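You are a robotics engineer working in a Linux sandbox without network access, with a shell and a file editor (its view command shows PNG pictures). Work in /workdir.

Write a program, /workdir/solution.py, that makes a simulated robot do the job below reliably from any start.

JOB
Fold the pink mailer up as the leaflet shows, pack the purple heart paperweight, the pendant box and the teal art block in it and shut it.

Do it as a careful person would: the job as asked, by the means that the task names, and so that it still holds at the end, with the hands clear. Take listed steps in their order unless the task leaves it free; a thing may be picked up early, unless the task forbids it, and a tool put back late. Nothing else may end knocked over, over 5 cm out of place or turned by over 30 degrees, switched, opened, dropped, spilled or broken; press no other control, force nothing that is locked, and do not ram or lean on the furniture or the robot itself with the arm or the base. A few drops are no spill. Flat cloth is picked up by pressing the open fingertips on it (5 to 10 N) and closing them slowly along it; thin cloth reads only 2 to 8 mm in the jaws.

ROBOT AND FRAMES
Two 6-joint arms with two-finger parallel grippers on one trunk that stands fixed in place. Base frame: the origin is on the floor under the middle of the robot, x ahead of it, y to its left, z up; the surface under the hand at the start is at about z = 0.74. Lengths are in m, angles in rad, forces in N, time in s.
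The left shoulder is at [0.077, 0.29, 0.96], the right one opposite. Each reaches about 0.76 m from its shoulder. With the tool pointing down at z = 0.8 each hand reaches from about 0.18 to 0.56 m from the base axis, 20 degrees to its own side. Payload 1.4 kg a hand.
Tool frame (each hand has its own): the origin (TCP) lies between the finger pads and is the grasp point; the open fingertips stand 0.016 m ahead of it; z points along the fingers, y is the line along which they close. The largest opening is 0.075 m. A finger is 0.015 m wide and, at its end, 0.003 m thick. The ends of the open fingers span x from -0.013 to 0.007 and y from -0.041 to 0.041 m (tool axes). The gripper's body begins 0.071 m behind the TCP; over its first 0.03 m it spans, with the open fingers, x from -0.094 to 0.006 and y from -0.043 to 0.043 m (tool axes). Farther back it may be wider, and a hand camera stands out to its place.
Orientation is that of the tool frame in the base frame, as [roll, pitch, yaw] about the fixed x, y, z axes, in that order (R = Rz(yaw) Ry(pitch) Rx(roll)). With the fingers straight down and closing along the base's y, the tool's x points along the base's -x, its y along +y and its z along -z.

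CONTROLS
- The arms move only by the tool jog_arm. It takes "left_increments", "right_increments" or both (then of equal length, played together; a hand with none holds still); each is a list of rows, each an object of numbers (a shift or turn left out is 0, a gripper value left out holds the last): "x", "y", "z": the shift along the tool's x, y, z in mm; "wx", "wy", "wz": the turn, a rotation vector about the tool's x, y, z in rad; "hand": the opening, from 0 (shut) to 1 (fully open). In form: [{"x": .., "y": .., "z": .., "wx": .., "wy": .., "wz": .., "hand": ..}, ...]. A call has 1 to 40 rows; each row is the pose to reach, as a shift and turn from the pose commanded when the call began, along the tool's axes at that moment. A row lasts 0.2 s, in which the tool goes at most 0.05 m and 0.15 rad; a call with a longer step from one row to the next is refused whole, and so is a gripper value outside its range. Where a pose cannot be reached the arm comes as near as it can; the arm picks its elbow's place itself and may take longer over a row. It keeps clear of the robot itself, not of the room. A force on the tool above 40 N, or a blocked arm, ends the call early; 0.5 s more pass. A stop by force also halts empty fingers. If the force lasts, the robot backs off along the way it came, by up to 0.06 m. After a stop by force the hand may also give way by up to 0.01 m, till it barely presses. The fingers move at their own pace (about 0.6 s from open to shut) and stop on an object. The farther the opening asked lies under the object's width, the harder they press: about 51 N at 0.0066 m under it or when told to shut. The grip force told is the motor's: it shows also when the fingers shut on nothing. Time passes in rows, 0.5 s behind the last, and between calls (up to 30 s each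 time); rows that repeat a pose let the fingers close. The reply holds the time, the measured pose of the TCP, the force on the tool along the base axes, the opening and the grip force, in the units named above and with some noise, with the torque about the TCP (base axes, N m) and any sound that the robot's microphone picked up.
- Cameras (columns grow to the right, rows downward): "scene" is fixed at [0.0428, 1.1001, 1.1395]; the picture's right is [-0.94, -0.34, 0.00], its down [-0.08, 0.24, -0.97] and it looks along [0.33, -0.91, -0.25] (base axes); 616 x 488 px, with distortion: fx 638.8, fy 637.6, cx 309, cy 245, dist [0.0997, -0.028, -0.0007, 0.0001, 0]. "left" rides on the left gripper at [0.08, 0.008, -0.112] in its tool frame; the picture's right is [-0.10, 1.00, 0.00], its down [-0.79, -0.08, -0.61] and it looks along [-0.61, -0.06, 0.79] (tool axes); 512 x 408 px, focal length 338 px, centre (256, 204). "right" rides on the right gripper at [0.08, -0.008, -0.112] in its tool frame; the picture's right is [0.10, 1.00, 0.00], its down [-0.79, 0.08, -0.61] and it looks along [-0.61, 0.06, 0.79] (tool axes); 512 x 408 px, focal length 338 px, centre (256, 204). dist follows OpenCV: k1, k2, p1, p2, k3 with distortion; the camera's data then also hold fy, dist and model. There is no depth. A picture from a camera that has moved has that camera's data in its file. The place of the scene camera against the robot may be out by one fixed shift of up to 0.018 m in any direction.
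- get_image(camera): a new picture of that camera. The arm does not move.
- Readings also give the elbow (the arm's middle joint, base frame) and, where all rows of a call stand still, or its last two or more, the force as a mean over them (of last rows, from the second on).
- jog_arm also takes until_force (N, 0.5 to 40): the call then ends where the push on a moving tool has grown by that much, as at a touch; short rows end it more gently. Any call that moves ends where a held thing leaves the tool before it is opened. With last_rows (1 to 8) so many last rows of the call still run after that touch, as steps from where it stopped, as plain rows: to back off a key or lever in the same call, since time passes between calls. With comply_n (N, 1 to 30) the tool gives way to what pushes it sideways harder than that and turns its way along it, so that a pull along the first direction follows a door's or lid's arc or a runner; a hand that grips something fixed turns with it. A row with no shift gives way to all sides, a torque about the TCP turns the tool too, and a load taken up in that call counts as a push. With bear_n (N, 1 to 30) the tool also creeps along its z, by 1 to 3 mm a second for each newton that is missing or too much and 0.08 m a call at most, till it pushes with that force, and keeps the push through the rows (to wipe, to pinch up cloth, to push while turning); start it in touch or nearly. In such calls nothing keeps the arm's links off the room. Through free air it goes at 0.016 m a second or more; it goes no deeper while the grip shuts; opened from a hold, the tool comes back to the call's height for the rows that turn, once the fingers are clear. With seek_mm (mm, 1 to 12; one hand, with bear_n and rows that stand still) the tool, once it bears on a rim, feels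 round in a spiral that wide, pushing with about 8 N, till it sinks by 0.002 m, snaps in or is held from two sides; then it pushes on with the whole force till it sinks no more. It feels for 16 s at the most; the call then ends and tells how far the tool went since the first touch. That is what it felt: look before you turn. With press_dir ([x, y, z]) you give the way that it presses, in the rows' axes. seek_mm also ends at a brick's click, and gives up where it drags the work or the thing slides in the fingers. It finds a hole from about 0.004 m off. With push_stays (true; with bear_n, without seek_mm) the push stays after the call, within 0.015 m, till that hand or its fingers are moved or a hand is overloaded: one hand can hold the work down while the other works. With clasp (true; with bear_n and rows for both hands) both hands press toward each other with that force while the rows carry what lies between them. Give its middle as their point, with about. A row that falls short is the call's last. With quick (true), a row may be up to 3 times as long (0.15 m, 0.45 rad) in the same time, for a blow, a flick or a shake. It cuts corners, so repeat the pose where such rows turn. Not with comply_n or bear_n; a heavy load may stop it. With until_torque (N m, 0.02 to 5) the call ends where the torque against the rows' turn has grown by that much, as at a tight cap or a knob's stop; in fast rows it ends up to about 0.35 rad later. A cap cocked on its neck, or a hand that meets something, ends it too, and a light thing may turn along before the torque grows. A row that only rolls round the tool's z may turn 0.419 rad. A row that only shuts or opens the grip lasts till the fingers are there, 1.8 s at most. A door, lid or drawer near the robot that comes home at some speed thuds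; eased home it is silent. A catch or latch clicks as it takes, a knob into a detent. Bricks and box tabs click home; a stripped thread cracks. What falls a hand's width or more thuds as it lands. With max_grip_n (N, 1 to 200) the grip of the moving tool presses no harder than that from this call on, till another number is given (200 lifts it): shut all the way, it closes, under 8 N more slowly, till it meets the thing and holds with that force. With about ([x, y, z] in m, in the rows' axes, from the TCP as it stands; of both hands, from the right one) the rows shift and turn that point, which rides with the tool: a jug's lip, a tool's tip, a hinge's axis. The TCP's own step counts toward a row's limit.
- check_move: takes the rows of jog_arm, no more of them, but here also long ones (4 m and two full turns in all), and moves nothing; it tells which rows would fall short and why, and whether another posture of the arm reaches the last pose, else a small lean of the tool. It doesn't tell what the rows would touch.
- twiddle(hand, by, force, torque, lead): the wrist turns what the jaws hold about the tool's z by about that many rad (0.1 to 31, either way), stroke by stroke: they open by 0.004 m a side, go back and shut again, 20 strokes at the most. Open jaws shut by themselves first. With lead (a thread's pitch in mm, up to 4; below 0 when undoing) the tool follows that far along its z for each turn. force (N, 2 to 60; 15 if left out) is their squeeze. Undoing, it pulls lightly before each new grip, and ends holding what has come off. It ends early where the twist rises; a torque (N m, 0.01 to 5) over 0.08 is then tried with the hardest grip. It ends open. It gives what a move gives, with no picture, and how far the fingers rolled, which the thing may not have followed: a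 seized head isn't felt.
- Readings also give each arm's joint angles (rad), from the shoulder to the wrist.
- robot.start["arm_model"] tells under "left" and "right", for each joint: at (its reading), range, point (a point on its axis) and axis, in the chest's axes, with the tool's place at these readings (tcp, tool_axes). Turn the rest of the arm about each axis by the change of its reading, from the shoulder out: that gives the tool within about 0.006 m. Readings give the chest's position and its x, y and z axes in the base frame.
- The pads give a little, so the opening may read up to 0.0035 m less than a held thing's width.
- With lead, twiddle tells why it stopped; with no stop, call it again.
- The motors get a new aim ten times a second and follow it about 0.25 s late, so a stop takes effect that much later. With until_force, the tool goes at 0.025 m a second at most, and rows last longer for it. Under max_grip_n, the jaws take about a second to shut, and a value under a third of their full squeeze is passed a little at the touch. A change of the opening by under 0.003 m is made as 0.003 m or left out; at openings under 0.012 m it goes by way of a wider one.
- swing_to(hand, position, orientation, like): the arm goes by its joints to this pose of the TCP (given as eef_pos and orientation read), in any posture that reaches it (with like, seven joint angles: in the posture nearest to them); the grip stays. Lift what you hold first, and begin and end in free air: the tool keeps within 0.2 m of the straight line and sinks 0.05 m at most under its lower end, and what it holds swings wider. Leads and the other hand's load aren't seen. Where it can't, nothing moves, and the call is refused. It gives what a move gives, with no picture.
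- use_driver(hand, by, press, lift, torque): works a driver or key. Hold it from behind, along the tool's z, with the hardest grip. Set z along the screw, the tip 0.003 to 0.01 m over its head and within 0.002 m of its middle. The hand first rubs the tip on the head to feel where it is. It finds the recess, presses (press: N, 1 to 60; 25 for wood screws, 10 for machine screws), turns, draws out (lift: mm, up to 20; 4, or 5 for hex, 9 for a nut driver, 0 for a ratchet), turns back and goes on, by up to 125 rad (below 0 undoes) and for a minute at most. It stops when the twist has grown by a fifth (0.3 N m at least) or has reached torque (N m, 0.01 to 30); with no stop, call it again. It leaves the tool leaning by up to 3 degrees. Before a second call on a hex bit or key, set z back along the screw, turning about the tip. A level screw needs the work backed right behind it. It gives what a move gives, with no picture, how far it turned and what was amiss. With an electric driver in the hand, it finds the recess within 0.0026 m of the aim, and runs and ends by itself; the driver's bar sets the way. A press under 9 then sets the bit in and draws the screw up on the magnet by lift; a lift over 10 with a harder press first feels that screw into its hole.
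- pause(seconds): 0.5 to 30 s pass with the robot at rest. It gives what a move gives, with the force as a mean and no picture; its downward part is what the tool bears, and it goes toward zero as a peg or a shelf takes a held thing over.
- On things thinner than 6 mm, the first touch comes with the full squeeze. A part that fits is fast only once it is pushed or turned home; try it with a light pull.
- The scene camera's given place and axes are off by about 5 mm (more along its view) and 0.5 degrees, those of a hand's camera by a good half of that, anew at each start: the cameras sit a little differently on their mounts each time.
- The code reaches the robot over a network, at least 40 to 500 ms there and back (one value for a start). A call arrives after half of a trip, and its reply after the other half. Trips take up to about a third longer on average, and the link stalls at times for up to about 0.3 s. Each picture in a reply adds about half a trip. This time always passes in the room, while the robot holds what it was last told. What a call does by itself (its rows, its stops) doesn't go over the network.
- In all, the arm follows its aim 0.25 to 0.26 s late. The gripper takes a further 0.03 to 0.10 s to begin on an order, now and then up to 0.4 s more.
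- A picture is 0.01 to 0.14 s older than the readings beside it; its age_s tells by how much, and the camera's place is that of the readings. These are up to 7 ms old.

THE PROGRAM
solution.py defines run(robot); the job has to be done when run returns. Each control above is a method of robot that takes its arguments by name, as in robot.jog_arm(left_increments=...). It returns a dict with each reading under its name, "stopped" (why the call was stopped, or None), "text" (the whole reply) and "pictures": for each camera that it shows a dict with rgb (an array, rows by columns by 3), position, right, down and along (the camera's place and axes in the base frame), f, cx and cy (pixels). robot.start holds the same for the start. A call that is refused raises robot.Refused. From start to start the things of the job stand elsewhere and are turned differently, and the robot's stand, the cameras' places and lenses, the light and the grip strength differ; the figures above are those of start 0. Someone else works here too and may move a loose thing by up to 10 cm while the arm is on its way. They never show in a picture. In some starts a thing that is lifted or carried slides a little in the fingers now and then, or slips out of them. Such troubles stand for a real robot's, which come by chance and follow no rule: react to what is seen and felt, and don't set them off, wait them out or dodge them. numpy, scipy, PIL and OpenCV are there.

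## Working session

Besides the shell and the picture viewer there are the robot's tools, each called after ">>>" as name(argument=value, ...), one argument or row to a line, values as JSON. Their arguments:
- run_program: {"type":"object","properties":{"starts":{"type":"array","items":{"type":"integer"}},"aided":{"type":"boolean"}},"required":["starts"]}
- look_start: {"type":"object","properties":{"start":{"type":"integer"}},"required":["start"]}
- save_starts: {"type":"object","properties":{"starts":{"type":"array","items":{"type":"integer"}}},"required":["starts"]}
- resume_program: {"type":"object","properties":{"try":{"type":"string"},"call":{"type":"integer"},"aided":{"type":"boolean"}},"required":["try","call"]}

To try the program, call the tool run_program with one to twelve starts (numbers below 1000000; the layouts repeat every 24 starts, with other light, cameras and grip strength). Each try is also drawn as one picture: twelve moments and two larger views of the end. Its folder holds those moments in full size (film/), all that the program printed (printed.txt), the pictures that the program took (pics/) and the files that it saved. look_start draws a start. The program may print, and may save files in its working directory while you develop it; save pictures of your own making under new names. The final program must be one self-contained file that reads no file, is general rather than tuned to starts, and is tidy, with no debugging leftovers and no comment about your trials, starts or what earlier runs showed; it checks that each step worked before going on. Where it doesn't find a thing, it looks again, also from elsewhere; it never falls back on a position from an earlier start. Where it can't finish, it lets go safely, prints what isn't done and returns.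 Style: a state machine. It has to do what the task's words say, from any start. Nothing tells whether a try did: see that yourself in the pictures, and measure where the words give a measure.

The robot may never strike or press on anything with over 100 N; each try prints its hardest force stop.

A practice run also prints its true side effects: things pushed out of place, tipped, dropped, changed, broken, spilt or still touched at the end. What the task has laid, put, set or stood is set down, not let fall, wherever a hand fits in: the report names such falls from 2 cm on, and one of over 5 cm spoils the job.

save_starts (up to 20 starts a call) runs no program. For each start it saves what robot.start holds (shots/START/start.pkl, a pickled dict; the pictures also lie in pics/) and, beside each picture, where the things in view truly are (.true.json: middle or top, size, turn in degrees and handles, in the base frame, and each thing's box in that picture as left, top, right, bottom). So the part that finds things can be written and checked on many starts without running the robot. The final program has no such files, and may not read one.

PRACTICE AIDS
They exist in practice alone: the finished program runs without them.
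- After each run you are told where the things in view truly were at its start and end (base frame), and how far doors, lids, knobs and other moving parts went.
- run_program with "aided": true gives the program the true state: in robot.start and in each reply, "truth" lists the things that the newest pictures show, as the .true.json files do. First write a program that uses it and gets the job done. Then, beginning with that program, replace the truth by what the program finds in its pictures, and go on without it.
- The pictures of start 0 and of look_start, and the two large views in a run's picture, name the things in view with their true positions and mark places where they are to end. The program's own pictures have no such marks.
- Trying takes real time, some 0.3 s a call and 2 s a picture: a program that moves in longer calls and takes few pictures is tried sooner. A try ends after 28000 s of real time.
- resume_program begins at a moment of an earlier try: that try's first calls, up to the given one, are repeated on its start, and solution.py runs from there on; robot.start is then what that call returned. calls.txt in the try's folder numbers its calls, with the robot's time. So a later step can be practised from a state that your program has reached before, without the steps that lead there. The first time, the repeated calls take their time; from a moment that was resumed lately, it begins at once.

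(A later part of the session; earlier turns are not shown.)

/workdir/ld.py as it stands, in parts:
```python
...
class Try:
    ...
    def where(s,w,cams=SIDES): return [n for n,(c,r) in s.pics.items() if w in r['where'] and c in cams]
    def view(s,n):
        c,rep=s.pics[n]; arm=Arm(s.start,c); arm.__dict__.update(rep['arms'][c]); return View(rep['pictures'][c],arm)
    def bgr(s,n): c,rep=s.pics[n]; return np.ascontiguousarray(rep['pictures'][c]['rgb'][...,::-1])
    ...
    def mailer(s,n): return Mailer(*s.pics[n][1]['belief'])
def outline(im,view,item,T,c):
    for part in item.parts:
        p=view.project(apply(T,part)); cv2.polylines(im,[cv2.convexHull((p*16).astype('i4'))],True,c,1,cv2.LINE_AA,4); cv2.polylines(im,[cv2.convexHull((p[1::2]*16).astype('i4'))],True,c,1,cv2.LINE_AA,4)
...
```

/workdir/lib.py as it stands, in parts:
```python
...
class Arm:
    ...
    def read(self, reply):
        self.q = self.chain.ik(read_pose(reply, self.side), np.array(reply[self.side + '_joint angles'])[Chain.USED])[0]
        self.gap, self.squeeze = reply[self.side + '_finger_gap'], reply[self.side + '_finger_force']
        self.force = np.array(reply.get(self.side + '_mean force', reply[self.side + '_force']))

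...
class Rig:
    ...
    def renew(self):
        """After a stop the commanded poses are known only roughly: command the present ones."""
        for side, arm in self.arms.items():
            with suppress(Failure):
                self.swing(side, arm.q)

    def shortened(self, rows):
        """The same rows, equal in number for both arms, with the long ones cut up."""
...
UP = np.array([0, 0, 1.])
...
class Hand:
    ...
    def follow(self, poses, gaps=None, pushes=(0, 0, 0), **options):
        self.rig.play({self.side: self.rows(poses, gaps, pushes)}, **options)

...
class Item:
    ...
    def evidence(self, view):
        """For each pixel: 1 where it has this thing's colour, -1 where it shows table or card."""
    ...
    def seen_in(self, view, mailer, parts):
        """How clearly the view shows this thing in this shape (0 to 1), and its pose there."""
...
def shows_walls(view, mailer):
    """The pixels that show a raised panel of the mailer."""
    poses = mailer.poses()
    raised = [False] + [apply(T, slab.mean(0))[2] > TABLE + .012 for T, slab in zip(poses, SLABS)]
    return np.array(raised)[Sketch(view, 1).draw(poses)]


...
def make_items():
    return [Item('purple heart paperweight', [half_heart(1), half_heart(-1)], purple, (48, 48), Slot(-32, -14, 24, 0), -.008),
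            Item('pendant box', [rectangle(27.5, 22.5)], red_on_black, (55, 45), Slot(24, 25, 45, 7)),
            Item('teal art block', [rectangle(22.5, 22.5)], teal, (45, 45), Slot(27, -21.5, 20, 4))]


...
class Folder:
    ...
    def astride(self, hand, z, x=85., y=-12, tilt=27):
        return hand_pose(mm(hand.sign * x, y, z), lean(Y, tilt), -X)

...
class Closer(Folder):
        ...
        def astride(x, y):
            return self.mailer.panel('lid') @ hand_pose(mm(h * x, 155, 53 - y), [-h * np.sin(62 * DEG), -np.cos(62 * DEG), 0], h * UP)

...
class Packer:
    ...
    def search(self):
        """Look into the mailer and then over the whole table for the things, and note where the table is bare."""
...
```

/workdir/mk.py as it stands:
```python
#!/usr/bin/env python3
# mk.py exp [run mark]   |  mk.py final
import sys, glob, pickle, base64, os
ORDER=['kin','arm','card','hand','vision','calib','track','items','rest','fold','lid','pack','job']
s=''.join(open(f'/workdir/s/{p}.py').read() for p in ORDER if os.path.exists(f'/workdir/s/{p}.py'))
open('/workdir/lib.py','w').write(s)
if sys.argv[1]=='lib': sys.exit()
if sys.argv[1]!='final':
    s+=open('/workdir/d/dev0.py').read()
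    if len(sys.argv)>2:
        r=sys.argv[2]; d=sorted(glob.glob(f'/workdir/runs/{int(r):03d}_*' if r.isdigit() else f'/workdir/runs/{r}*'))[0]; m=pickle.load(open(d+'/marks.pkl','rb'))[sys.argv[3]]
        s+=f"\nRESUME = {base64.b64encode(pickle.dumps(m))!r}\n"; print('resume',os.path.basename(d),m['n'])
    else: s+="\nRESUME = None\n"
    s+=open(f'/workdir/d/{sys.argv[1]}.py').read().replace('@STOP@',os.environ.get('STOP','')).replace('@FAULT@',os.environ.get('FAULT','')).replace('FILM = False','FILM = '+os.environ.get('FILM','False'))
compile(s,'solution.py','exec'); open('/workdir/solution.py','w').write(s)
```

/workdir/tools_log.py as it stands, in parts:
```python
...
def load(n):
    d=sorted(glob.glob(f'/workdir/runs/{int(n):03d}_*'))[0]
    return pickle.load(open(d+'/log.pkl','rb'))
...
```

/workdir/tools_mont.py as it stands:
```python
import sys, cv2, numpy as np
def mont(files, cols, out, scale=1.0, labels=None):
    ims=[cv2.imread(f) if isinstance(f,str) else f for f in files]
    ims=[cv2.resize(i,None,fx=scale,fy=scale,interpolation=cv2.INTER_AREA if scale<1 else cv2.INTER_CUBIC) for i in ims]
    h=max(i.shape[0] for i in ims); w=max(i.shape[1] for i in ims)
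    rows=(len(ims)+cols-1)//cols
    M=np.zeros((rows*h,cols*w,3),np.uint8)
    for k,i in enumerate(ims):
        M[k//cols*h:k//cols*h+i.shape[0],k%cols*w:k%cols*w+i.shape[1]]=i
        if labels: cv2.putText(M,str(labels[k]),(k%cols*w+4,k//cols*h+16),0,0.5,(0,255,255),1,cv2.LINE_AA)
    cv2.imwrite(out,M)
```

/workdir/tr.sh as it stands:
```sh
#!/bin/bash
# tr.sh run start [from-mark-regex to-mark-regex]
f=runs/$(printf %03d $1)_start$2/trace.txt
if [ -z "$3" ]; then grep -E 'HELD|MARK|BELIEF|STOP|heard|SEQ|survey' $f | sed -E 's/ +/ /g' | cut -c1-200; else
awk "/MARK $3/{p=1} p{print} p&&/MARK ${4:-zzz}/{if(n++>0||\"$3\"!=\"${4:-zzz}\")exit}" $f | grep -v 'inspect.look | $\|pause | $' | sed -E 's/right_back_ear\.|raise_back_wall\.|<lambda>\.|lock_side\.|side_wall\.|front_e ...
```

```bash
cd /workdir; grep -h ^SEQ runs/087_start{23,203,220,233}/trace.txt | cut -c1-700; cat > tmp/c3.py <<'E'
from ld import *
ims=[];lab=[]
for k,mk in ((233,'pack_pendant1'),(23,'pack_pendant1')):
    t=Try(87,k); n0=t.marks[mk]['n'] if 'n' in t.marks[mk] else None
    ns=[n for n in t.where('reach_for.look')]
    import re
    m=int(re.search(rf'MARK {mk} (\d+)',open(t.d+'/trace.txt').read())[1])
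    n=[x for x in ns if x>m][0]; v=t.view(n); it=make_items()[1]; it.frame=t.marks[mk]['state']['items'][1][0]
    M=t.mailer(n); im=t.bgr(n); outline(im,v,it,it.frame,(0,255,0)); c,T=it.seen_in(v,M,it.parts); print(k,n,c)
    outline(im,v,it,T,(0,255,255))
    ev=it.evidence(v); ims+=[im,cv2.cvtColor(((ev+1)*127).astype('u1'),cv2.COLOR_GRAY2BGR),cv2.cvtColor((shows_walls(v,M)*255).astype('u1'),cv2.COLOR_GRAY2BGR)]; lab+=[str(n)]*3
mont(ims,3,'tmp/m1.png',1,lab)
E
./py tmp/c3.py; sed -n 1,62p s/vision.py
```

```text
SEQ find_mailer find_things_to_pack move_heart move_pendant slide_mailer slide_mailer front left_back_ear back right_back_ear right_front_ear left_front_ear roll_right_side roll_left_side pack_heart pack_pendant slide_mailer pack_pendant slide_mailer pack_pendant pack_pendant pack_pendant pack_pendant slide_mailer pack_pendant pack_pendant pack_teal find_things_to_pack right_wing left_wing tuck_flap tuck_lid tuck_lid press_lid_home
SEQ find_mailer find_things_to_pack move_heart move_pendant move_teal slide_mailer front left_back_ear back right_back_ear right_front_ear left_front_ear roll_right_side roll_left_side pack_heart slide_mailer pack_heart slide_mailer slide_mailer slide_mailer slide_mailer slide_mailer slide_mailer slide_mailer slide_mailer slide_mailer slide_mailer pack_heart pack_heart find_things_to_pack pack_heart pack_heart pack_heart pack_heart pack_heart pack_heart pack_heart pack_heart pack_heart pack_heart
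SEQ find_mailer find_things_to_pack move_heart move_heart move_teal slide_mailer front left_back_ear back right_back_ear right_front_ear left_front_ear roll_right_side roll_right_side set_mailer_level roll_right_side set_mailer_level slide_mailer roll_right_side set_mailer_level
SEQ find_mailer find_things_to_pack move_heart move_teal slide_mailer slide_mailer front left_back_ear back right_back_ear right_front_ear left_front_ear roll_right_side roll_left_side pack_heart pack_pendant pack_pendant slide_mailer pack_pendant slide_mailer pack_pendant pack_pendant slide_mailer pack_pendant slide_mailer pack_pendant pack_pendant slide_mailer pack_pendant slide_mailer pack_pendant pack_pendant slide_mailer pack_pendant slide_mailer pack_pendant pack_pendant slide_mailer
233 357 0.8686753
23 364 0.0


FINGER = np.array([(5, 0, 16), (5, 3, 16), (6, 0, -60), (6, 24, -58), (-15, 0, 0), (-95, 0, -52), (-95, 20, -60)]) / 1000
PALM = np.array([(x, y, z) for x in (-94, 8) for y in (-75, 75) for z in (-60, -85)]) / 1000
CELL = .005
GRID = np.stack(np.meshgrid(np.arange(-.1, 1., CELL), np.arange(-.65, .65, CELL), [TABLE]), -1)[:, :, 0]


def chroma(rgb):
    """Logarithms of red over green and of green over blue."""
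    logs = np.log(cv2.GaussianBlur(rgb.astype('f4'), (0, 0), 1.) + 3)
    return logs[..., :2] - logs[..., 1:]


def colour_cast(picture):
    """How far a camera's colours are off, judged by the blue table top."""
    off = chroma(picture['rgb']) - [-.15, -.07]
    table = (np.abs(off).max(2) < .1) & (picture['rgb'].max(2) > 80)
    return np.median(off[table], 0) if table.sum() > 2000 else np.zeros(2)


class View:
    """A picture of a hand camera, with the joint readings at which it was taken."""

    def __init__(self, picture, arm):
        self.arm, self.gap = arm, arm.gap
        self.f, self.centre = picture['f'], np.array([picture['cx'], picture['cy']])
        axes = Rot.from_matrix(np.array([picture['right'], picture['down'], picture['along']]).T).as_matrix()
        self.q = arm.chain.ik(pose(axes, picture['position']) @ inv(MOUNT[arm.side]), arm.q)[0]
        self.sag = arm.sag(self.q)
        self.rgb = cv2.GaussianBlur(picture['rgb'].astype('f4'), (0, 0), .7)
        self.red, self.yellow = np.moveaxis(chroma(picture['rgb']) - arm.cast, 2, 0)
        self.bright = self.rgb.max(2)
        self.pink = (self.red > .17) & (self.red < 1.1) & (self.yellow > -.13) & (self.yellow < .1 + .2 * self.red) & (self.bright > 45)
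        self.blue = (self.red < -.04) & (self.red > -.33) & (self.yellow < .05) & (self.yellow > -.25) & (self.bright > 45)
        self.foreign = ~self.pink & (self.bright > 45) & ((self.red < .06) | (self.yellow > .25 + .2 * self.red))

    def free(self):
        """Where the camera sees past its own gripper."""
        mask = np.ones(self.bright.shape, 'u1')
        for part in [PALM] + [(FINGER + [0, self.gap / 2, 0]) * [1, sign, 1] for sign in (1, -1)]:
            cv2.fillConvexPoly(mask, cv2.convexHull(self.pixels(apply(inv(self.arm.mount()), part)).astype('i4')), 0)
        return cv2.erode(mask, np.ones((5, 5))) > 0

    def camera(self, error=None):
        return self.arm.tool(self.q, error, self.sag) @ self.arm.mount(error)

    def pixels(self, points):
        """Pixels of points in the camera's frame."""
        return points[..., :2] / np.maximum(points[..., 2:], 1e-3) * self.f + self.centre

    def project(self, points):
        return self.pixels(apply(inv(self.camera()), points))

    def from_above(self, image, height=0.):
        """An image of this view, laid out on the table's grid as it would lie at this height."""
        local = apply(inv(self.camera()), GRID + height * UP)
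        return (sample(image.astype('f4'), self.pixels(local)) * (local[..., 2] > .05)).astype('f4')


def sample(image, pixels, outside=0.):
    return map_coordinates(image, [pixels[..., 1], pixels[..., 0]], order=1, cval=outside, output=float)
```

View /workdir/tmp/m1.png

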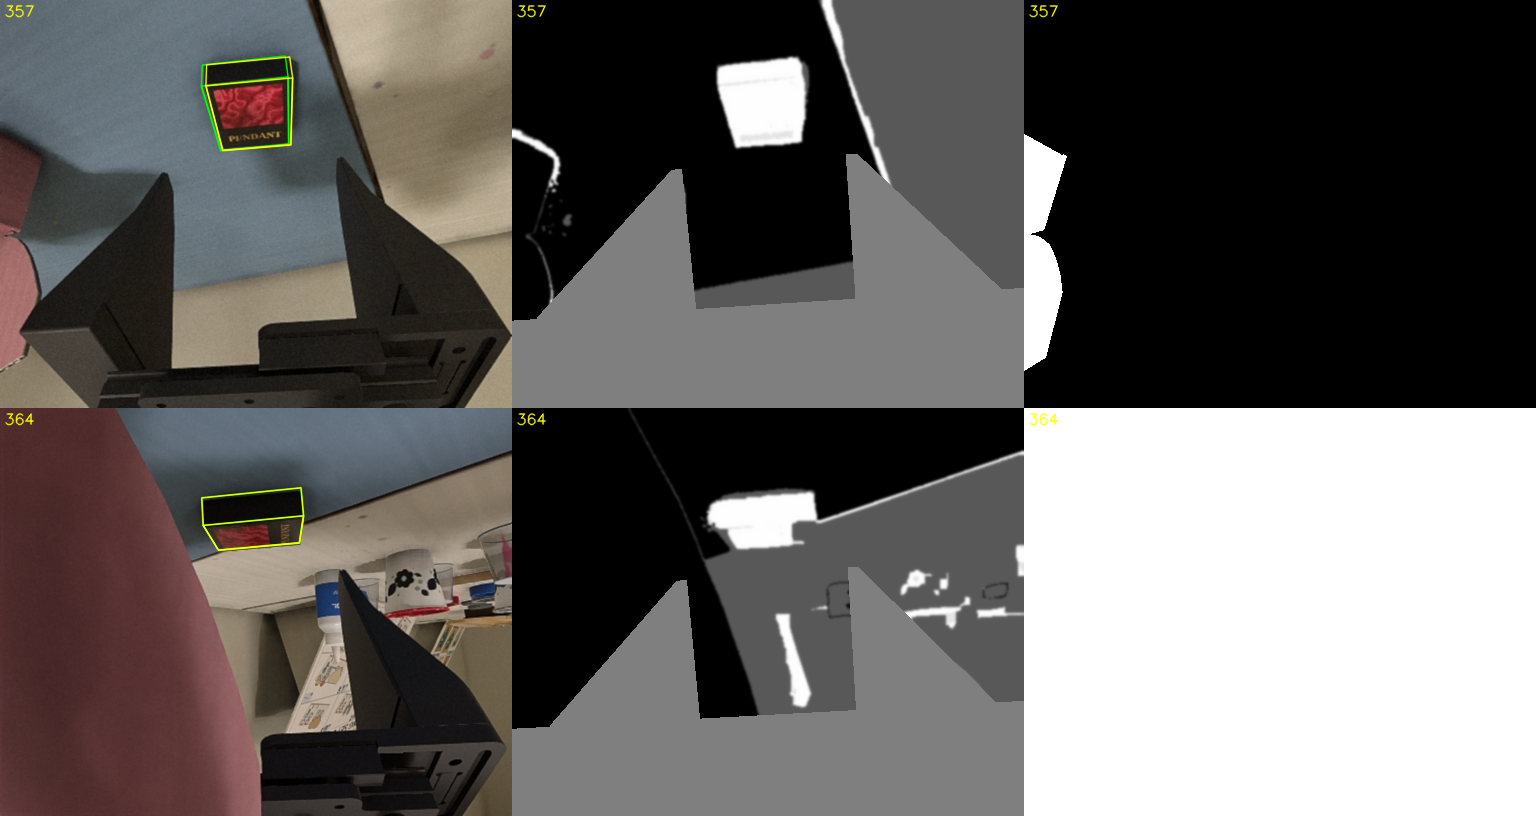

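```bash
cd /workdir; W=210 ./tr.sh 87 203 pack_heart1 slide_mailer3 | grep -v 'withdraw\|park\|renew' | head -70
```

```text
MARK pack_heart1 356
 359 696 pack.reach_for.swing.swing | 
 360 697 pack.reach_for | |l [-290 37 70] d[ 0 -1 2] g75.0/0 F1
 361 0 pack.reach_for.look | 
 362 699 pack.carry._dpick.pick | |l [-295 62 5] d[ 0 -2 1] g75.0/0 F1
 363 0 carry._dpick.pick.look | 
 364 701 pack.carry._dpick.pick | |l [-294 62 1] d[ 0 -3 0] g74.9/0 F11
 365 703 pack.carry._dpick.pick | |l [-295 63 2] d[ 0 -2 -1] g75.0/0 F1
 366 705 carry._dpick.pick.grip | |l [-295 65 3] d[0 0 0] g47.0/40 F1
 # HELD purp tilt 24 corr [ 1. 0.1 -1. ]
 367 710 pack.carry purp=(428, 131, 748, 114.0, 0) | STOP stopped in row 20 (left hand): the held thing left the tool; the commanded pose is now the measured one
 376 722 inspect.rest | |r [183 -69 215] d[ 1 -1 0] g75.0/0 F2
 377 725 inspect.rest | |l [-147 -96 216] d[-1 -1 1] g75.0/0 F2
 # BELIEF [424. 3. -95.] topR=82 innerR=98 topL=80 innerL=98 tip=0 [[425, 121, 159], [601, 261, -93], [410, -370, -102]] cpu 1
MARK slide_mailer2 379
 380 730 carry_home.hold_front_wall.pinch | |l [-85 -51 87] d[-1 0 1] g35.0/0 F1
 381 731 carry_home.hold_front_wall.pinch | |l [-45 -53 42] d[ 0 -1 2] g35.0/0 F2
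 382 733 carry_home.hold_front_wall.pinch.grip | |l [-45 -52 41] d[ 0 -1 1] g2.5/59 F1
 383 734 carry_home.hold_front_wall | |l [-45 -52 41] d[ 0 -1 1] g2.5/59 F1
 384 736 carry_home | M=415,-4,-89,t1 |l [-28 -63 41] d[0 3 1] g2.5/59 F3
 385 737 carry_home.free | M=414,-4,-89,t1 |l [-29 -64 41] d[0 0 0] g2.5/59 F1
 386 738 carry_home.free.grip | M=414,-4,-89,t0 |l [-29 -64 40] d[ 0 -1 -1] g22.6/0 F0
 387 740 carry_home.free | |l [-74 -67 92] d[-1 1 -3] g22.6/0 F1
 388 740 inspect.rest | |r [165 -71 215] d[ 0 -1 0] g75.0/0 F0
 389 743 inspect.rest | |l [-164 -70 215] d[1 0 0] g74.6/0 F2
 # BELIEF [416. -9. -90.] topR=82 innerR=98 topL=80 innerL=98 tip=0 [[424, 122, 158], [601, 261, -93], [410, -370, -102]] cpu 1
MARK pack_heart2 391
 394 749 slide.stroke.swing.swing | 
 395 752 pack.set_aside.slide.stroke | M=439,-9,-86,t61 |l [-130 14 23] d[1 5 1] g0.0/46 F1
 396 753 pack.set_aside.slide.stroke | M=447,-26,-74,t89 |l [-132 10 17] d[-2 1 1] g0.0/45 F8
 397 756 pack.set_aside.slide.stroke purp=(423, 181, 748, 114.0, 0) | M=447,-26,-73,t89 |l [-186 6 16] d[4 2 0] g0.0/45 F12
 398 758 pack.set_aside.slide.stroke | |l [-199 -17 162] d[ 1 0 -2] g0.0/45 F1
 400 762 inspect.rest | |r [167 -75 215] d[ 2 -2 0] g75.0/0 F1
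 401 765 inspect.rest | |l [-166 -75 216] d[ 0 -1 1] g75.0/0 F1
 # BELIEF [500. -18. -74.] topR=82 innerR=98 topL=80 innerL=98 tip=0 [[421, 172, 162], [601, 261, -93], [410, -370, -102]] cpu 2
MARK slide_mailer3 403
```

```bash
cd /workdir; W=190 ./tr.sh 87 220 roll_right_side1 set_mailer_level1 | grep -v 'withdraw\|park\|renew' | head -100
```

```text
MARK roll_right_side1 283
 284 517 ratchet.hold_back_wall.pinch | |l [-84 60 80] d[1 1 3] g35.1/0 F1
 285 518 ratchet.hold_back_wall.pinch | |l [-84 63 44] d[ 1 -1 2] g35.1/0 F2
 286 520 ratchet.hold_back_wall.pinch.grip | |l [-85 64 43] d[0 0 1] g2.1/57 F1
 287 523 ratchet.hold_back_wall.turn_back_wall | B=82 M=409,-17,-94,t0 |l [-84 30 39] d[1 0 1] g2.1/57 F13
 289 533 ratchet.drop_back_wall.turn_back_wall | B=44 M=411,-18,-93,t0 |l [-85 59 46] d[0 2 2] g2.1/57 F1
 290 534 ratchet.drop_back_wall.let_go.grip | |l [-85 59 45] d[0 2 2] g30.0/0 F1
 291 536 ratchet.drop_back_wall.let_go | |l [-85 48 75] d[ 0 0 -2] g30.0/0 F2
 292 537 hold_back_wall.pinch | |l [-84 55 79] d[1 1 1] g35.1/0 F3
 293 538 hold_back_wall.pinch | |l [-85 59 46] d[0 0 2] g35.1/0 F2
 294 540 hold_back_wall.pinch.grip | M=412,-18,-93,t0 |l [-84 60 44] d[1 1 1] g2.1/57 F2
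 295 543 hold_back_wall.turn_back_wall | B=89 M=412,-18,-93,t1 |l [-83 27 35] d[2 1 0] g2.1/57 F6
 296 547 roll | |r [224 -14 14] d[ 2 -2 0] g0.0/42 F2
 297 548 roll | oL=6 beL=88 M=414,-16,-92,t6 |l [-92 26 34] d[-2 0 -1] g2.1/57 F1
 298 550 roll | M=415,-13,-92,t6 |r [198 -12 13] d[ 1 0 -1] g0.0/42 F2
 299 551 roll | tR=5 oR=9 iR=5 oL=1 M=414,-14,-92,t0 |l [-87 27 35] d[-2 0 -1] g2.1/56 F12
 300 554 roll | tR=8 oR=81 iR=7 |r [ 94 -14 108] d[ 2 -2 -2] g0.0/42 F1
 301 558 roll | tR=82 oR=89 iR=86 feR=89 beL=90 M=413,-13,-93,t0 |r [78 -7 22] d[-6 5 5] g18.3/2 F4
 302 560 seat.squeeze | tR=69 iR=111 M=411,-15,-94,t1 |r [ 83 -12 25] d[ 1 0 -3] g8.4/57 F5
 304 563 seat.squeeze | |r [ 84 -12 25] d[ 0 0 -1] g9.0/10 F3
 305 565 seat | tR=73 iR=107 M=411,-15,-94,t0 |r [ 84 -11 10] d[0 1 1] g9.2/5 F7
 306 566 seat.free | |r [ 84 -11 10] d[0 1 0] g9.2/5 F1
 307 567 seat.free.grip | tR=65 iR=103 |r [ 83 -11 10] d[0 1 0] g29.4/1 F0
 308 569 seat.free | tR=44 oR=58 iR=65 beL=92 M=409,-14,-95,t0 |r [ 83 -43 71] d[ 0 1 -2] g29.4/0 F1
 309 573 borne_on | oR=51 |r [ 76 -16 86] d[ 0 -1 4] g20.4/0 F2
 310 574 borne_on | tR=48 iR=71 |r [ 74 -15 66] d[-2 0 3] g20.4/0 F4
 311 576 borne_on.bear | oR=60 feR=112 |r [ 74 -15 64] d[-2 0 2] g20.4/0 F15
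 312 577 borne_on.bear | oR=62 feR=118 |r [ 73 -15 64] d[-3 0 2] g20.2/0 F18
 314 581 borne_on | tR=44 iR=64 |r [129 -34 130] d[ 3 1 -2] g20.4/0 F1
 315 584 rest | |r [163 -64 215] d[0 0 0] g75.0/0 F0
 316 585 free | M=410,-15,-96,t1 |l [-84 27 34] d[ 0 0 -1] g2.1/57 F2
 317 586 free.grip | feR=95 B=45 M=409,-15,-96,t7 |l [-84 27 34] d[ 0 0 -1] g22.1/0 F0
 318 587 free | M=408,-15,-96,t0 |l [-84 -30 75] d[ 0 -1 -1] g22.1/0 F1
 319 588 inspect.rest | |r [163 -64 215] d[0 0 0] g75.0/0 F0
 320 592 inspect.rest | oR=51 |l [-167 -81 215] d[0 3 0] g75.0/0 F2
 # BELIEF [415. -14. -96.] back=46 front earR=102 outerR=52 topR=48 innerR=58 front earL=96 tip=0 [[278, 183, 129], [634, 207, 63], [409, -370, -102]] cpu 11
MARK roll_right_side2 322
 323 605 hold_back_wall.pinch | |l [-83 52 79] d[2 1 1] g35.1/0 F3
 324 606 hold_back_wall.pinch | |l [-84 56 46] d[1 1 3] g35.1/0 F1
 325 608 hold_back_wall.pinch.grip | beL=89 M=409,-17,-96,t0 |l [-85 57 44] d[0 1 1] g2.1/48 F1
 326 610 hold_back_wall.turn_back_wall | B=87 |l [-84 28 36] d[1 2 0] g2.1/48 F8
 327 614 reroll | tR=48 iR=70 |r [122 -13 42] d[-1 -1 0] g75.0/0 F3
 328 616 reroll | tR=43 oR=80 iR=64 M=408,-17,-96,t0 |r [ 63 -13 50] d[ 4 -1 -3] g75.0/0 F2
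 329 621 reroll | tR=68 oR=89 iR=100 feR=89 M=408,-15,-97,t0 |r [ 81 -10 23] d[0 2 1] g18.1/1 F1
 330 622 seat.squeeze | iR=113 beL=91 M=408,-14,-97,t1 |r [83 -9 25] d[ 1 3 -3] g8.4/57 F4
 331 624 seat.squeeze.pause | M=408,-15,-97,t1
 332 626 seat.squeeze | |r [ 83 -10 25] d[-1 2 -1] g9.0/10 F3
 333 628 seat | tR=71 iR=109 M=408,-14,-97,t0 |r [83 -9 11] d[-1 3 2] g9.5/5 F6
 334 629 seat.free | |r [83 -9 10] d[ 0 -1 -1] g9.2/5 F2
 335 630 seat.free.grip | tR=70 |r [82 -9 11] d[0 0 0] g29.4/0 F1
 336 631 seat.free | tR=44 oR=54 iR=67 feR=88 M=406,-13,-99,t0 |r [ 82 -42 72] d[-1 0 -1] g29.4/0 F1
 337 636 borne_on | oR=52 |r [ 78 -15 82] d[ 2 0 -1] g20.4/0 F2
 338 637 borne_on | tR=47 iR=72 feR=92 |r [ 76 -13 65] d[0 2 2] g20.4/0 F3
 339 638 borne_on.bear | oR=59 feR=108 |r [ 75 -14 64] d[-1 1 1] g20.4/0 F16
 340 640 borne_on.bear | oR=61 feR=113 |r [ 74 -14 64] d[-2 1 1] g20.4/0 F18
 342 643 borne_on | tR=44 iR=67 |r [127 -34 129] d[ 1 1 -3] g20.4/0 F1
 343 646 rest | |r [164 -56 215] d[-1 0 0] g75.0/0 F2
 344 647 free | M=408,-13,-98,t1 |l [-87 29 36] d[-3 0 0] g2.1/48 F2
 345 648 free.grip | feR=95 B=45 M=408,-14,-99,t15 |l [-85 29 37] d[-1 1 1] g22.1/0 F1
 346 650 free | |l [-86 -26 79] d[-1 1 0] g22.1/0 F1
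 347 651 inspect.rest | |r [164 -55 215] d[-2 1 0] g75.0/0 F1
 348 654 inspect.rest | oR=51 M=424,-15,-99,t45 |l [-163 -91 214] d[-1 0 -1] g75.0/0 F2
 # BELIEF [417. -11. -98.] front=81 back=43 front earR=96 outerR=51 topR=73 front earL=94 tip=43 [[278, 184, 131], [633, 208, 62], [409, -370, -102]] cpu 10
MARK set_mailer_level1 350
```

```bash
cd /workdir; for f in runs/08[3457]_start*; do echo -n "${f#runs/} "; awk '/MARK roll_right_side1/{p=1} /MARK roll_left|MARK slide_mailer|MARK roll_right_side2/{if(p)exit} p' $f/trace.txt | grep -B1 -A0 -E 'seat \|' | grep -v '^--' | sed -E 's/^ *[0-9]+ +[0-9]+ //; s/lock_side\.|side_wall\.|seat\.//g; s/M=[-0-9,]+//; s/(feL|beL|oL)=[0-9]+ //g; s/\|r//; s/ +/ /g; s/STOP.*asked/STOP/; s/squeeze/sq/; s/\|//g; s/heard: //; s/\[ /[/g' | tr '\n' ';' | cut -c1-170; awk '/MARK roll_right_side1/{p=1} /MARK roll_left|MARK slide_mailer|MARK roll_right_side2/{if(p)exit} p' $f/trace.txt | grep -E 'borne_on.*click' | sed -E 's/.*/ PRESSCLICK/' | tr -d '\n'; echo; done | grep -v '^$'
```

```text
083_start10 sq  t0 [82 -10 24] d[-2 2 -2] g9.2/9 F3;seat  tR=82 iR=98 click [82 -9 11] d[-2 3 2] g9.4/4 F7;
083_start11 sq  t2 [86 -11 23] d[2 1 -3] g9.2/10 F3;seat  tR=80 iR=101 t0 [85 -10 11] d[1 2 2] g9.4/6 F10;
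 PRESSCLICK
083_start12 sq  t0 [81 -11 25] d[-3 1 -1] g9.0/10 F4;seat  tR=80 iR=100 [81 -9 12] d[-3 3 3] g9.4/6 F7;
 PRESSCLICK
083_start13 sq  [81 -9 26] d[-3 3 0] g9.2/10 F3;seat  tR=83 F=88 iR=97 click [82 -8 13] d[-2 4 4] g9.2/6 F10;
083_start15 sq  t0 [83 -9 25] d[-1 3 -1] g9.0/10 F2;seat  F=88 tR=84 iR=96 click [83 -7 11] d[-1 5 2] g9.4/6 F10;
083_start16 sq  t2 [86 -13 24] d[2 -1 -2] g9.2/9 F2;seat  F=86 tR=80 iR=100 t0 click [85 -13 11] d[1 -1 2] g9.4/5 F7;
083_start17 sq  [82 -11 27] d[-2 1 1] g9.2/9 F2;seat  F=88 tR=84 iR=97 click [81 -9 13] d[-3 3 4] g9.5/6 F9;
083_start18 sq  t0 [82 -10 25] d[-2 2 -1] g9.1/9 F3;seat  F=88 tR=81 iR=99 t0 click [83 -10 12] d[-1 2 3] g9.4/6 F7;
084_start100 sq  [83 -11 24] d[-1 1 -2] g9.0/10 F4;seat  tR=76 iR=104 t0 [83 -11 11] d[-1 1 2] g9.4/4 F6;
 PRESSCLICK
084_start101 sq  t0 [82 -12 25] d[-2 0 -1] g9.0/9 F3;seat  tR=82 iR=98 F=88 click [82 -11 11] d[-2 1 2] g9.5/5 F7;
084_start102 sq  t0 [83 -9 26] d[-1 3 0] g9.0/10 F3;seat  tR=81 iR=100 F=88 t0 click [83 -7 12] d[-1 5 3] g9.3/7 F8;
084_start19 sq  t1 [85 -13 24] d[1 -1 -2] g9.2/9 F2;seat  F=88 tR=82 iR=99 t0 click [85 -11 10] d[1 1 1] g9.5/5 F6;
084_start20 sq  t0 [83 -10 25] d[-1 2 -1] g9.2/9 F3;seat  iR=101 tR=80 [83 -10 11] d[-1 2 2] g9.4/4 F6;
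 PRESSCLICK
084_start21 sq  [81 -8 26] d[-3 4 0] g9.0/11 F4;seat  tR=81 iR=99 t0 click [82 -8 12] d[-2 4 3] g9.3/7 F8;
084_start22 sq  t1 [84 -11 24] d[0 1 -2] g9.1/9 F3;seat  tR=78 iR=102 t0 [84 -9 12] d[0 3 3] g9.4/4 F6;
 PRESSCLICK
084_start23 sq  [82 -9 25] d[-2 3 -1] g9.2/8 F3;seat  tR=75 iR=106 [82 -9 11] d[-2 3 2] g9.2/5 F5;
 PRESSCLICK
085_start120 sq  [82 -10 27] d[-2 2 1] g9.2/8 F2;seat  F=88 tR=84 iR=97 click [82 -8 11] d[-2 4 2] g9.5/4 F7;
085_start121 sq  t2 [85 -11 25] d[1 1 -1] g9.1/10 F2;seat  tR=81 iR=99 F=87 t0 click [85 -9 12] d[1 3 3] g9.4/6 F8;
085_start122 sq  [83 -7 26] d[-1 5 0] g9.0/8 F2;seat  tR=81 iR=99 click [81 -8 12] d[-3 4 3] g9.6/4 F5;
085_start123 sq  [81 -9 26] d[-3 3 0] g9.2/10 F3;seat  F=88 tR=84 iR=97 click [81 -8 12] d[-3 4 3] g9.2/6 F11;
085_start127 sq  t0 [83 -9 25] d[-1 3 -1] g9.1/8 F3;seat  F=88 iR=98 tR=82 click [83 -7 12] d[-1 5 3] g9.4/5 F7;
085_start128 sq  iR=111 [82 -8 28] d[-2 4 2] g9.4/8 F2;seat  F=88 tR=84 iR=96 click [82 -6 14] d[-2 6 5] g9.4/8 F11;
085_start129 sq  [80 -10 25] d[-4 2 -1] g9.1/9 F4;seat  tR=79 iR=101 t0 [80 -9 13] d[-4 3 4] g9.4/5 F5;
 PRESSCLICK
085_start23 sq  [86 -12 24] d[2 0 -2] g9.2/8 F2;seat  tR=76 iR=105 t0 [84 -12 11] d[0 0 2] g9.2/8 F10;
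 PRESSCLICK
087_start127 sq  [83 -10 27] d[-1 2 1] g9.1/9 F2;seat  iR=98 tR=83 t0 click [82 -8 13] d[-2 4 4] g9.4/5 F7;
087_start203 sq  [87 -11 25] d[3 1 -1] g9.2/10 F2;seat  tR=79 iR=102 t0 [86 -10 11] d[2 2 2] g9.3/6 F7;
 PRESSCLICK
087_start214 sq  [86 -11 25] d[2 1 -1] g9.1/9 F2;seat  F=88 tR=80 iR=100 t0 click [84 -9 11] d[0 3 2] g9.4/4 F6;
087_start220 sq  [84 -12 25] d[0 0 -1] g9.0/10 F3;seat  tR=73 iR=107 t0 [84 -11 10] d[0 1 1] g9.2/5 F7;
087_start229 sq  t1 [84 -10 26] d[0 2 0] g9.1/9 F2;seat  F=88 tR=81 iR=100 t0 click [84 -9 12] d[0 3 3] g9.4/5 F6;
087_start23 sq  t0 [82 -13 25] d[-2 -1 -1] g9.2/9 F3;seat  tR=73 iR=107 [81 -11 10] d[-3 1 1] g9.2/5 F5;
 PRESSCLICK
087_start232 sq  t0 [82 -9 26] d[-2 3 0] g9.0/9 F3;seat  tR=82 iR=98 t0 click [82 -8 12] d[-2 4 3] g9.5/5 F8;
087_start233 sq  t2 [88 -12 25] d[4 0 -1] g9.1/10 F3;seat  F=88 tR=82 iR=99 t0 click [85 -11 10] d[1 1 1] g9.4/5 F6;
```

```bash
cd /workdir; cat > tmp/e1.py <<'E'
from tmp.ed import *
sub('fold','''            with suppress(Failure):
                hand.follow([self.astride(hand, z, 84) for z in (23, 20, 16, 12, 9, 9)], pushes=-4 * UP, until_force=22)
''','''            with suppress(Failure):
                for heights, force in ((23, 20, 18), 6), ((18, 15, 12, 9, 8, 8), 11):
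                    hand.follow([self.astride(hand, z, 84) for z in heights], pushes=-4 * UP, until_force=22, max_grip_n=force)
''')
E
./py tmp/e1.py; STOP='roll_left|roll_right_side2' ./py mk.py j1 087_start220 roll_right_side1; sed -n 30,80p d/j1.py
```

```text
resume 087_start220 283
def _dsd(self, hand, T, gap, slide=0.):
    _sd(self, hand, T, gap, slide); L = LOGS[-1]
    if self.mailer.is_box and L.M:
        L.note('HELD placed', {k: np.round(apply(inv(on_table(L.M[0], L.M[1], L.M[2] * DEG)), np.array(L.shown[k][:3]) / 1e3) * 1e3).astype(int).tolist() + [L.shown[k][4]] for k in ('purp', 'pend', 'teal') if k in L.shown and abs(L.shown[k][1] / 1e3 - L.M[1]) < .09})
Packer.set_down = _dsd
FAULT = '@FAULT@'
if 'seat' in FAULT:
    _seat = Folder.seat; _once = set()
    def _fseat(self, hand, clicks):
        if hand.tag in _once: return _seat(self, hand, clicks)
        _once.add(hand.tag); self.squeeze(hand); hand.free()
    Folder.seat = _fseat
LOGS = []
def run(robot):
    if RESUME: rig, st = restore(robot); L = rig.robot
    else: L = Log(robot)
    LOGS.append(L); J = Job(L)
    if RESUME: J.rig.arms.update(rig.arms); J.rig.clicks = rig.clicks; J.folder.__init__(J.rig, J.mailer); J.packer.__init__(J.rig, J.mailer, J.items); J.plan = J.make_plan(); J.hands = J.folder.right, J.folder.left; load_job(J, st)
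    L.rig = J.rig; L.mailer = J.mailer; seq = []
    if FILM: L.film = lambda sides, w: ['scene'] if not w.endswith('.rest.go') else []
    def step(state):
        name = short(state.name); tag = name + str(J.tries[state.name] + 1)
        mark(J.rig, tag, **snapshot(J))
        if STOP and re.search(STOP, tag): raise Done
        seq.append(name); t0 = time.process_time(); Job.step(J, state); m = J.mailer
        L.note('BELIEF', np.round(m.place / [.001, .001, DEG]), ' '.join(f'{k}={v:.0f}' for k, v in m.angles.items() if abs(v) > 3 and abs(v - 90) > 3), f'tip={m.tipped:.0f}',
               [None if i.frame is None else np.round(place_of(i.frame) / [.001, .001, DEG]).astype(int).tolist() + ['P'] * i.packed for i in J.items], f'cpu {time.process_time() - t0:.0f}')
    J.step = step
    try: J.run()
    except Done: pass
    except Exception: print(traceback.format_exc()[-900:])
    finally:
        mark(J.rig, 'end', **snapshot(J)); L.lines.append('SEQ ' + ' '.join(seq)); L.save()
import re
```

>>> resume_program(
  try="087_start220",
  call=283,
  aided=true,
)

```text
start 220: the program ran to its end; ended at 587 s after 40 calls; force stops 0; side effects: none; picture: runs/088_start220/film.png
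truly, at the start (base frame, m): pink mailer middle [0.383, -0.062, 0.741], turned -97.0 degrees; purple heart paperweight middle [0.485, 0.204, 0.748], turned 97.0 degrees; pink mailer inside top [0.387, -0.062, 0.743], turned -97.0 degrees; pendant box middle [0.628, 0.203, 0.748], turned -27.0 degrees; teal art block middle [0.348, -0.322, 0.748], turned -87.0 degrees; pink mailer right wall top middle [0.364, -0.21, 0.741], turned to -0.0 degrees (shut 90.0, open 0.0); pink mailer right outer wall middle [0.368, -0.178, 0.741], turned to -0.0 degrees (shut 90.0, open 0.0); pink mailer right inner wall middle [0.36, -0.241, 0.741], turned to -0.0 degrees (shut 90.0, open 0.0); pink mailer right front ear middle [0.291, -0.158, 0.741], turned to -0.0 degrees (shut 90.0, open 0.0); gold paste cup middle [0.31, 0.49, 0.768], turned -40.0 degrees; pink mailer right back ear middle [0.448, -0.178, 0.741], turned to 0.0 degrees (shut 90.0, open 0.0); small riser cup middle [0.31, 0.575, 0.76], turned -90.0 degrees; pink mailer front wall middle [0.303, -0.051, 0.741], turned to 0.0 degrees (shut 90.0, open 0.0); small riser cup middle [0.393, 0.49, 0.76], turned -20.0 degrees; pink mailer back wall middle [0.463, -0.072, 0.741], turned to -0.0 degrees (shut 90.0, open 0.0); silver paste cup middle [0.393, 0.575, 0.768], turned 10.0 degrees
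truly, at the end (base frame, m): pink mailer middle [0.407, -0.017, 0.741], turned -96.0 degrees; purple heart paperweight middle [0.283, 0.18, 0.748], turned 81.0 degrees; pink mailer inside top [0.411, -0.017, 0.743], turned -96.0 degrees; pendant box middle [0.628, 0.203, 0.748], turned -27.0 degrees; teal art block middle [0.401, -0.37, 0.748], turned -12.0 degrees; pink mailer right inner wall middle [0.396, -0.114, 0.804], turned to 64.5 degrees (shut 90.0, open 0.0); pink mailer right wall top middle [0.393, -0.14, 0.79], turned to 43.0 degrees (shut 90.0, open 0.0); pink mailer right front ear middle [0.364, -0.095, 0.772], turned to 95.2 degrees (shut 90.0, open 0.0); pink mailer right outer wall middle [0.395, -0.123, 0.764], turned to 50.9 degrees (shut 90.0, open 0.0); pink mailer left front ear middle [0.383, 0.07, 0.772], turned to 94.3 degrees (shut 90.0, open 0.0); pink mailer right back ear middle [0.453, -0.108, 0.777], turned to 88.9 degrees (shut 90.0, open 0.0); pink mailer right lid wing middle [0.524, -0.129, 0.817], turned to 0.1 degrees (shut 90.0, open 0.0); pink mailer left inner wall middle [0.428, 0.164, 0.743], turned to -0.0 degrees (shut 90.0, open 0.0); pink mailer left wall top middle [0.424, 0.132, 0.742], turned to 0.5 degrees (shut 90.0, open 0.0); pink mailer left outer wall middle [0.421, 0.1, 0.742], turned to 0.5 degrees (shut 90.0, open 0.0); pink mailer left back ear middle [0.472, 0.061, 0.777], turned to 92.2 degrees (shut 90.0, open 0.0)
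truly, parts that move: pink mailer right wall top turns from 90 (shut) to 0 (open) degrees: -0 at the start, -0 to 80.8 on the way, 43 at the end; pink mailer right outer wall turns from 90 (shut) to 0 (open) degrees: -0 at the start, -0 to 90 on the way, 50.9 at the end; pink mailer right inner wall turns from 90 (shut) to 0 (open) degrees: -0 at the start, -0 to 111.9 on the way, 64.5 at the end; pink mailer right front ear turns from 90 (shut) to 0 (open) degrees: -0 at the start, -3.8 to 159.3 on the way, 95.2 at the end; pink mailer right back ear turns from 90 (shut) to 0 (open) degrees: 0 at the start, -0.1 to 149.2 on the way, 88.9 at the end; pink mailer front wall turns from 90 (shut) to 0 (open) degrees: 0 at the start, 0 to 136.5 on the way, 80.7 at the end; pink mailer back wall turns from 90 (shut) to 0 (open) degrees: -0 at the start, -0 to 90.3 on the way, 44.3 at the end; pink mailer right lid wing turns from 90 (shut) to 0 (open) degrees: 0 at the start, 0 to 0.1 on the way, 0.1 at the end
```

```bash
cd /workdir; W=190 ./tr.sh 88 220 roll_right_side1 | sed -n '18,30p'; W=170 ./tr.sh 87 220 roll_right_side3 | grep -E 'seat|reroll' | head -24
```

```text
 301 552 roll | tR=81 oR=89 iR=87 feR=89 beL=90 M=412,-14,-93,t0 |r [79 -7 22] d[-5 5 5] g18.1/1 F2
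 302 553 seat.squeeze | tR=68 iR=112 M=411,-17,-94,t1 |r [ 83 -10 26] d[ 1 2 -2] g8.4/57 F6
 303 555 seat.squeeze.pause | M=411,-17,-95,t1
 304 557 seat.squeeze | M=410,-17,-95,t1 |r [ 85 -11 25] d[ 1 1 -1] g9.2/10 F4
 305 558 seat | tR=70 iR=110 M=410,-16,-95,t0 |r [ 84 -11 20] d[0 1 2] g9.2/5 F6
 306 560 seat | tR=72 iR=108 |r [ 85 -10 12] d[1 2 4] g9.2/10 F12
 307 561 seat.free | |r [85 -9 12] d[1 1 0] g9.0/10 F1
 308 562 seat.free.grip | tR=68 iR=101 |r [85 -9 12] d[0 1 0] g29.2/0 F1
 309 564 seat.free | tR=44 oR=57 iR=66 M=409,-16,-96,t0 |r [ 84 -42 73] d[ 0 1 -1] g29.2/0 F1
 310 568 borne_on | oR=51 |r [ 76 -17 82] d[ 0 -2 0] g20.2/0 F2
 311 570 borne_on | tR=47 iR=71 feR=93 |r [ 74 -16 65] d[-2 -1 3] g20.2/0 F4
 312 571 borne_on.bear | oR=61 feR=117 |r [ 73 -14 64] d[-3 1 1] g20.2/0 F16
 313 572 borne_on.bear | feR=122 |r [ 73 -15 64] d[-3 0 1] g20.2/0 F17
 362 696 reroll | tR=46 iR=70 M=407,-13,-98,t0 |r [123 -13 43] d[ 0 -1 1] g75.0/0 F1
 363 698 reroll | tR=43 oR=79 iR=67 M=407,-12,-98,t0 |r [ 63 -13 52] d[ 5 -1 -1] g75.0/0 F3
 364 703 reroll | tR=65 oR=90 iR=104 feR=89 M=406,-10,-99,t0 |r [ 80 -10 23] d[-1 2 1] g16.8/0 F3
 365 704 seat.squeeze | iR=113 M=406,-10,-99,t1 |r [ 83 -10 25] d[ 1 2 -3] g8.4/57 F5
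 367 707 seat.squeeze | M=405,-10,-100,t1 |r [ 83 -11 26] d[-1 1 0] g9.0/10 F4
 368 709 seat | tR=69 iR=111 M=405,-10,-100,t0 |r [ 83 -10 10] d[-1 2 1] g9.2/5 F6
 369 710 seat.free | |r [ 83 -10 10] d[0 0 0] g9.2/5 F1
 370 712 seat.free.grip | tR=66 iR=102 M=405,-10,-99,t0 |r [ 83 -10 10] d[0 0 0] g29.4/0 F0
 371 713 seat.free | tR=44 oR=54 iR=68 feR=88 M=404,-9,-101,t0 |r [ 83 -42 72] d[0 0 0] g29.2/0 F2
 409 799 reroll | iR=70 |r [123 -13 44] d[-1 -1 2] g74.8/0 F1
 410 801 reroll | oR=83 iR=68 |r [ 62 -14 52] d[ 4 -2 0] g74.8/1 F3
 411 806 reroll | tR=67 oR=89 iR=101 feR=89 M=404,-11,-91,t0 |r [ 81 -10 24] d[0 2 2] g17.8/1 F3
 412 807 seat.squeeze | iR=112 beL=92 M=404,-10,-91,t1 |r [ 83 -11 26] d[ 1 1 -2] g8.4/57 F4
 414 810 seat.squeeze | |r [ 84 -11 26] d[0 1 0] g9.0/10 F3
 415 812 seat | tR=70 iR=110 M=404,-10,-91,t0 |r [ 83 -10 11] d[-1 2 2] g9.2/6 F6
 416 813 seat.free | |r [ 84 -10 12] d[1 0 0] g9.2/6 F1
 417 814 seat.free.grip | tR=67 iR=102 |r [84 -9 12] d[1 0 1] g29.4/1 F1
 418 816 seat.free | tR=44 oR=56 iR=68 feR=88 M=401,-9,-93,t0 |r [ 81 -41 71] d[-2 1 -2] g29.2/0 F2
```

```bash
cd /workdir; cat > tmp/c4.py <<'E'
from ld import *
import re
rows=[]
for d in sorted(glob.glob('runs/08[34578]_start*')):
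    L=pickle.load(open(d+'/log.pkl','rb')); known={}; out=[]; seen=False; F0=None
    for n,k,rep in L[1:]:
        now={t['name'][12:]:t['now'] for t in rep.get('truth',[]) if 'now' in t and t['name'].startswith('pink mailer ')}
        known.update(now); w=rep['where']
        if 'hold_back_wall' in w and 'side_wall' in w and F0 is None: F0=known.get('front wall')
        if 'right_increments' in k and (w.endswith('.roll') or w.endswith('squeeze') or w.endswith('.seat')):
            out.append((w.split('.')[-1][:2],now.get('front wall'),now.get('back wall'),now.get('right wall top')))
            if w.endswith('.seat'): break
    if out: rows.append((out[-1][3],d[5:],F0,out[-4:]))
for r in sorted(rows,key=lambda r:r[0] or 0): print(r[1],r[2],' '.join(f'{a}:F{b} B{c} t{e}' for a,b,c,e in r[3]))
E
./py tmp/c4.py
```

```text
088_start220 81.1 ro:F81.6 BNone t80.8 sq:FNone B90.2 t68.2 sq:FNone B90.3 t68.1 se:FNone B90.1 t70.0
087_start23 81.7 ro:F81.9 BNone t68.8 sq:F81.8 BNone t68.7 sq:F81.8 BNone t68.6 se:F81.8 BNone t73.1
087_start220 81.1 ro:F81.7 BNone t81.9 sq:F81.7 BNone t69.0 sq:F81.7 BNone t69.0 se:F81.7 BNone t73.4
084_start23 81.9 ro:F82.4 BNone t78.2 sq:F81.8 BNone t68.6 sq:F81.8 BNone t68.5 se:F81.9 BNone t74.7
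085_start23 81.7 ro:F81.8 BNone t72.6 sq:F81.8 BNone t72.9 sq:F81.8 BNone t72.7 se:F82.0 BNone t75.7
084_start100 81.7 ro:F82.2 BNone t83.3 sq:F82.0 BNone t68.2 sq:F82.0 BNone t68.1 se:F82.0 BNone t76.4
084_start22 82.4 ro:F82.4 BNone t71.6 sq:F82.4 BNone t69.7 sq:F82.4 BNone t69.6 se:F82.5 BNone t78.4
087_start203 82.3 ro:FNone B89.7 t75.3 sq:FNone B90.1 t75.6 sq:FNone B90.1 t75.4 se:F82.4 BNone t78.7
085_start129 82.6 ro:F83.2 BNone t87.9 sq:F82.8 BNone t69.9 sq:F82.8 BNone t69.8 se:F82.7 BNone t79.0
083_start11 82.7 ro:F82.6 BNone t72.7 sq:FNone B89.3 t68.8 sq:FNone B89.3 t68.8 se:F82.6 BNone t79.5
084_start20 82.4 ro:F82.9 BNone t85.2 sq:F82.5 BNone t69.7 sq:F82.5 BNone t69.6 se:F82.5 BNone t79.7
083_start12 83.2 ro:F83.1 BNone t84.6 sq:FNone B89.9 t69.7 sq:FNone B89.9 t69.6 se:FNone B89.8 t79.9
087_start214 83.5 ro:F83.5 BNone t72.2 sq:F83.4 BNone t69.2 sq:F83.4 BNone t69.1 se:F87.5 BNone t80.3
083_start16 82.8 ro:F82.7 BNone t75.0 sq:F82.7 BNone t75.3 sq:F82.7 BNone t75.3 se:F86.3 BNone t80.5
084_start102 83.2 ro:F83.2 BNone t83.3 sq:FNone B89.7 t69.9 sq:FNone B89.7 t69.8 se:F87.9 BNone t80.8
087_start229 82.5 ro:F83.0 BNone t84.7 sq:FNone B90.3 t70.1 sq:FNone B90.3 t70.0 se:F87.9 BNone t80.8
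085_start121 83.4 ro:F83.3 BNone t72.2 sq:FNone B88.3 t69.4 sq:FNone B88.2 t69.4 se:F87.3 BNone t81.0
085_start122 82.8 ro:F83.4 BNone t86.3 sq:FNone B90.0 t69.1 sq:FNone B90.0 t69.0 se:FNone B89.8 t81.0
083_start18 83.2 ro:F83.3 BNone t84.6 sq:F83.2 BNone t70.1 sq:F83.2 BNone t70.0 se:F87.9 BNone t81.2
084_start21 83.4 ro:F83.3 BNone t84.0 sq:FNone B89.8 t70.5 sq:FNone B89.8 t70.4 se:FNone B89.8 t81.4
087_start233 83.1 ro:F83.0 BNone t76.8 sq:F83.0 BNone t77.0 sq:F83.0 BNone t76.9 se:F88.2 BNone t81.5
084_start19 84.1 ro:F84.0 BNone t77.4 sq:F83.9 BNone t69.5 sq:F83.9 BNone t69.5 se:F88.2 BNone t81.6
083_start10 82.8 ro:F83.3 BNone t87.7 sq:FNone B89.1 t69.5 sq:FNone B89.1 t69.5 se:FNone B89.1 t82.1
084_start101 82.8 ro:F83.2 BNone t86.5 sq:F82.8 BNone t69.4 sq:F82.8 BNone t69.4 se:F87.9 BNone t82.1
085_start127 82.7 ro:F83.3 BNone t87.1 sq:F82.7 BNone t69.0 sq:F82.7 BNone t69.0 se:F88.1 BNone t82.3
087_start232 83.5 ro:F83.4 BNone t87.6 sq:FNone B90.0 t68.7 sq:FNone B90.0 t68.7 se:FNone B89.9 t82.3
087_start127 83.3 ro:F83.7 BNone t89.6 sq:FNone B89.9 t69.1 sq:FNone B89.8 t69.2 se:FNone B89.9 t82.6
083_start13 84.1 ro:F84.1 BNone t87.8 sq:FNone B89.5 t69.1 sq:FNone B89.5 t69.0 se:F88.2 BNone t83.4
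083_start17 84.0 ro:F84.0 BNone t90.3 sq:F83.9 BNone t69.7 sq:F83.9 BNone t69.9 se:F88.2 BNone t83.5
085_start123 83.4 ro:F83.5 BNone t87.7 sq:F83.4 BNone t69.2 sq:F83.4 BNone t69.2 se:F88.1 BNone t83.6
085_start120 84.3 ro:F84.4 BNone t90.6 sq:F84.3 BNone t70.0 sq:FNone B89.5 t70.0 se:F88.2 BNone t83.9
085_start128 84.2 sq:F84.1 BNone t68.4 sq:F84.1 BNone t68.4 sq:F84.1 BNone t69.5 se:F88.1 BNone t84.1
083_start15 83.7 ro:F83.6 BNone t85.1 sq:F83.6 BNone t69.8 sq:F83.6 BNone t70.0 se:F88.1 BNone t84.5
```

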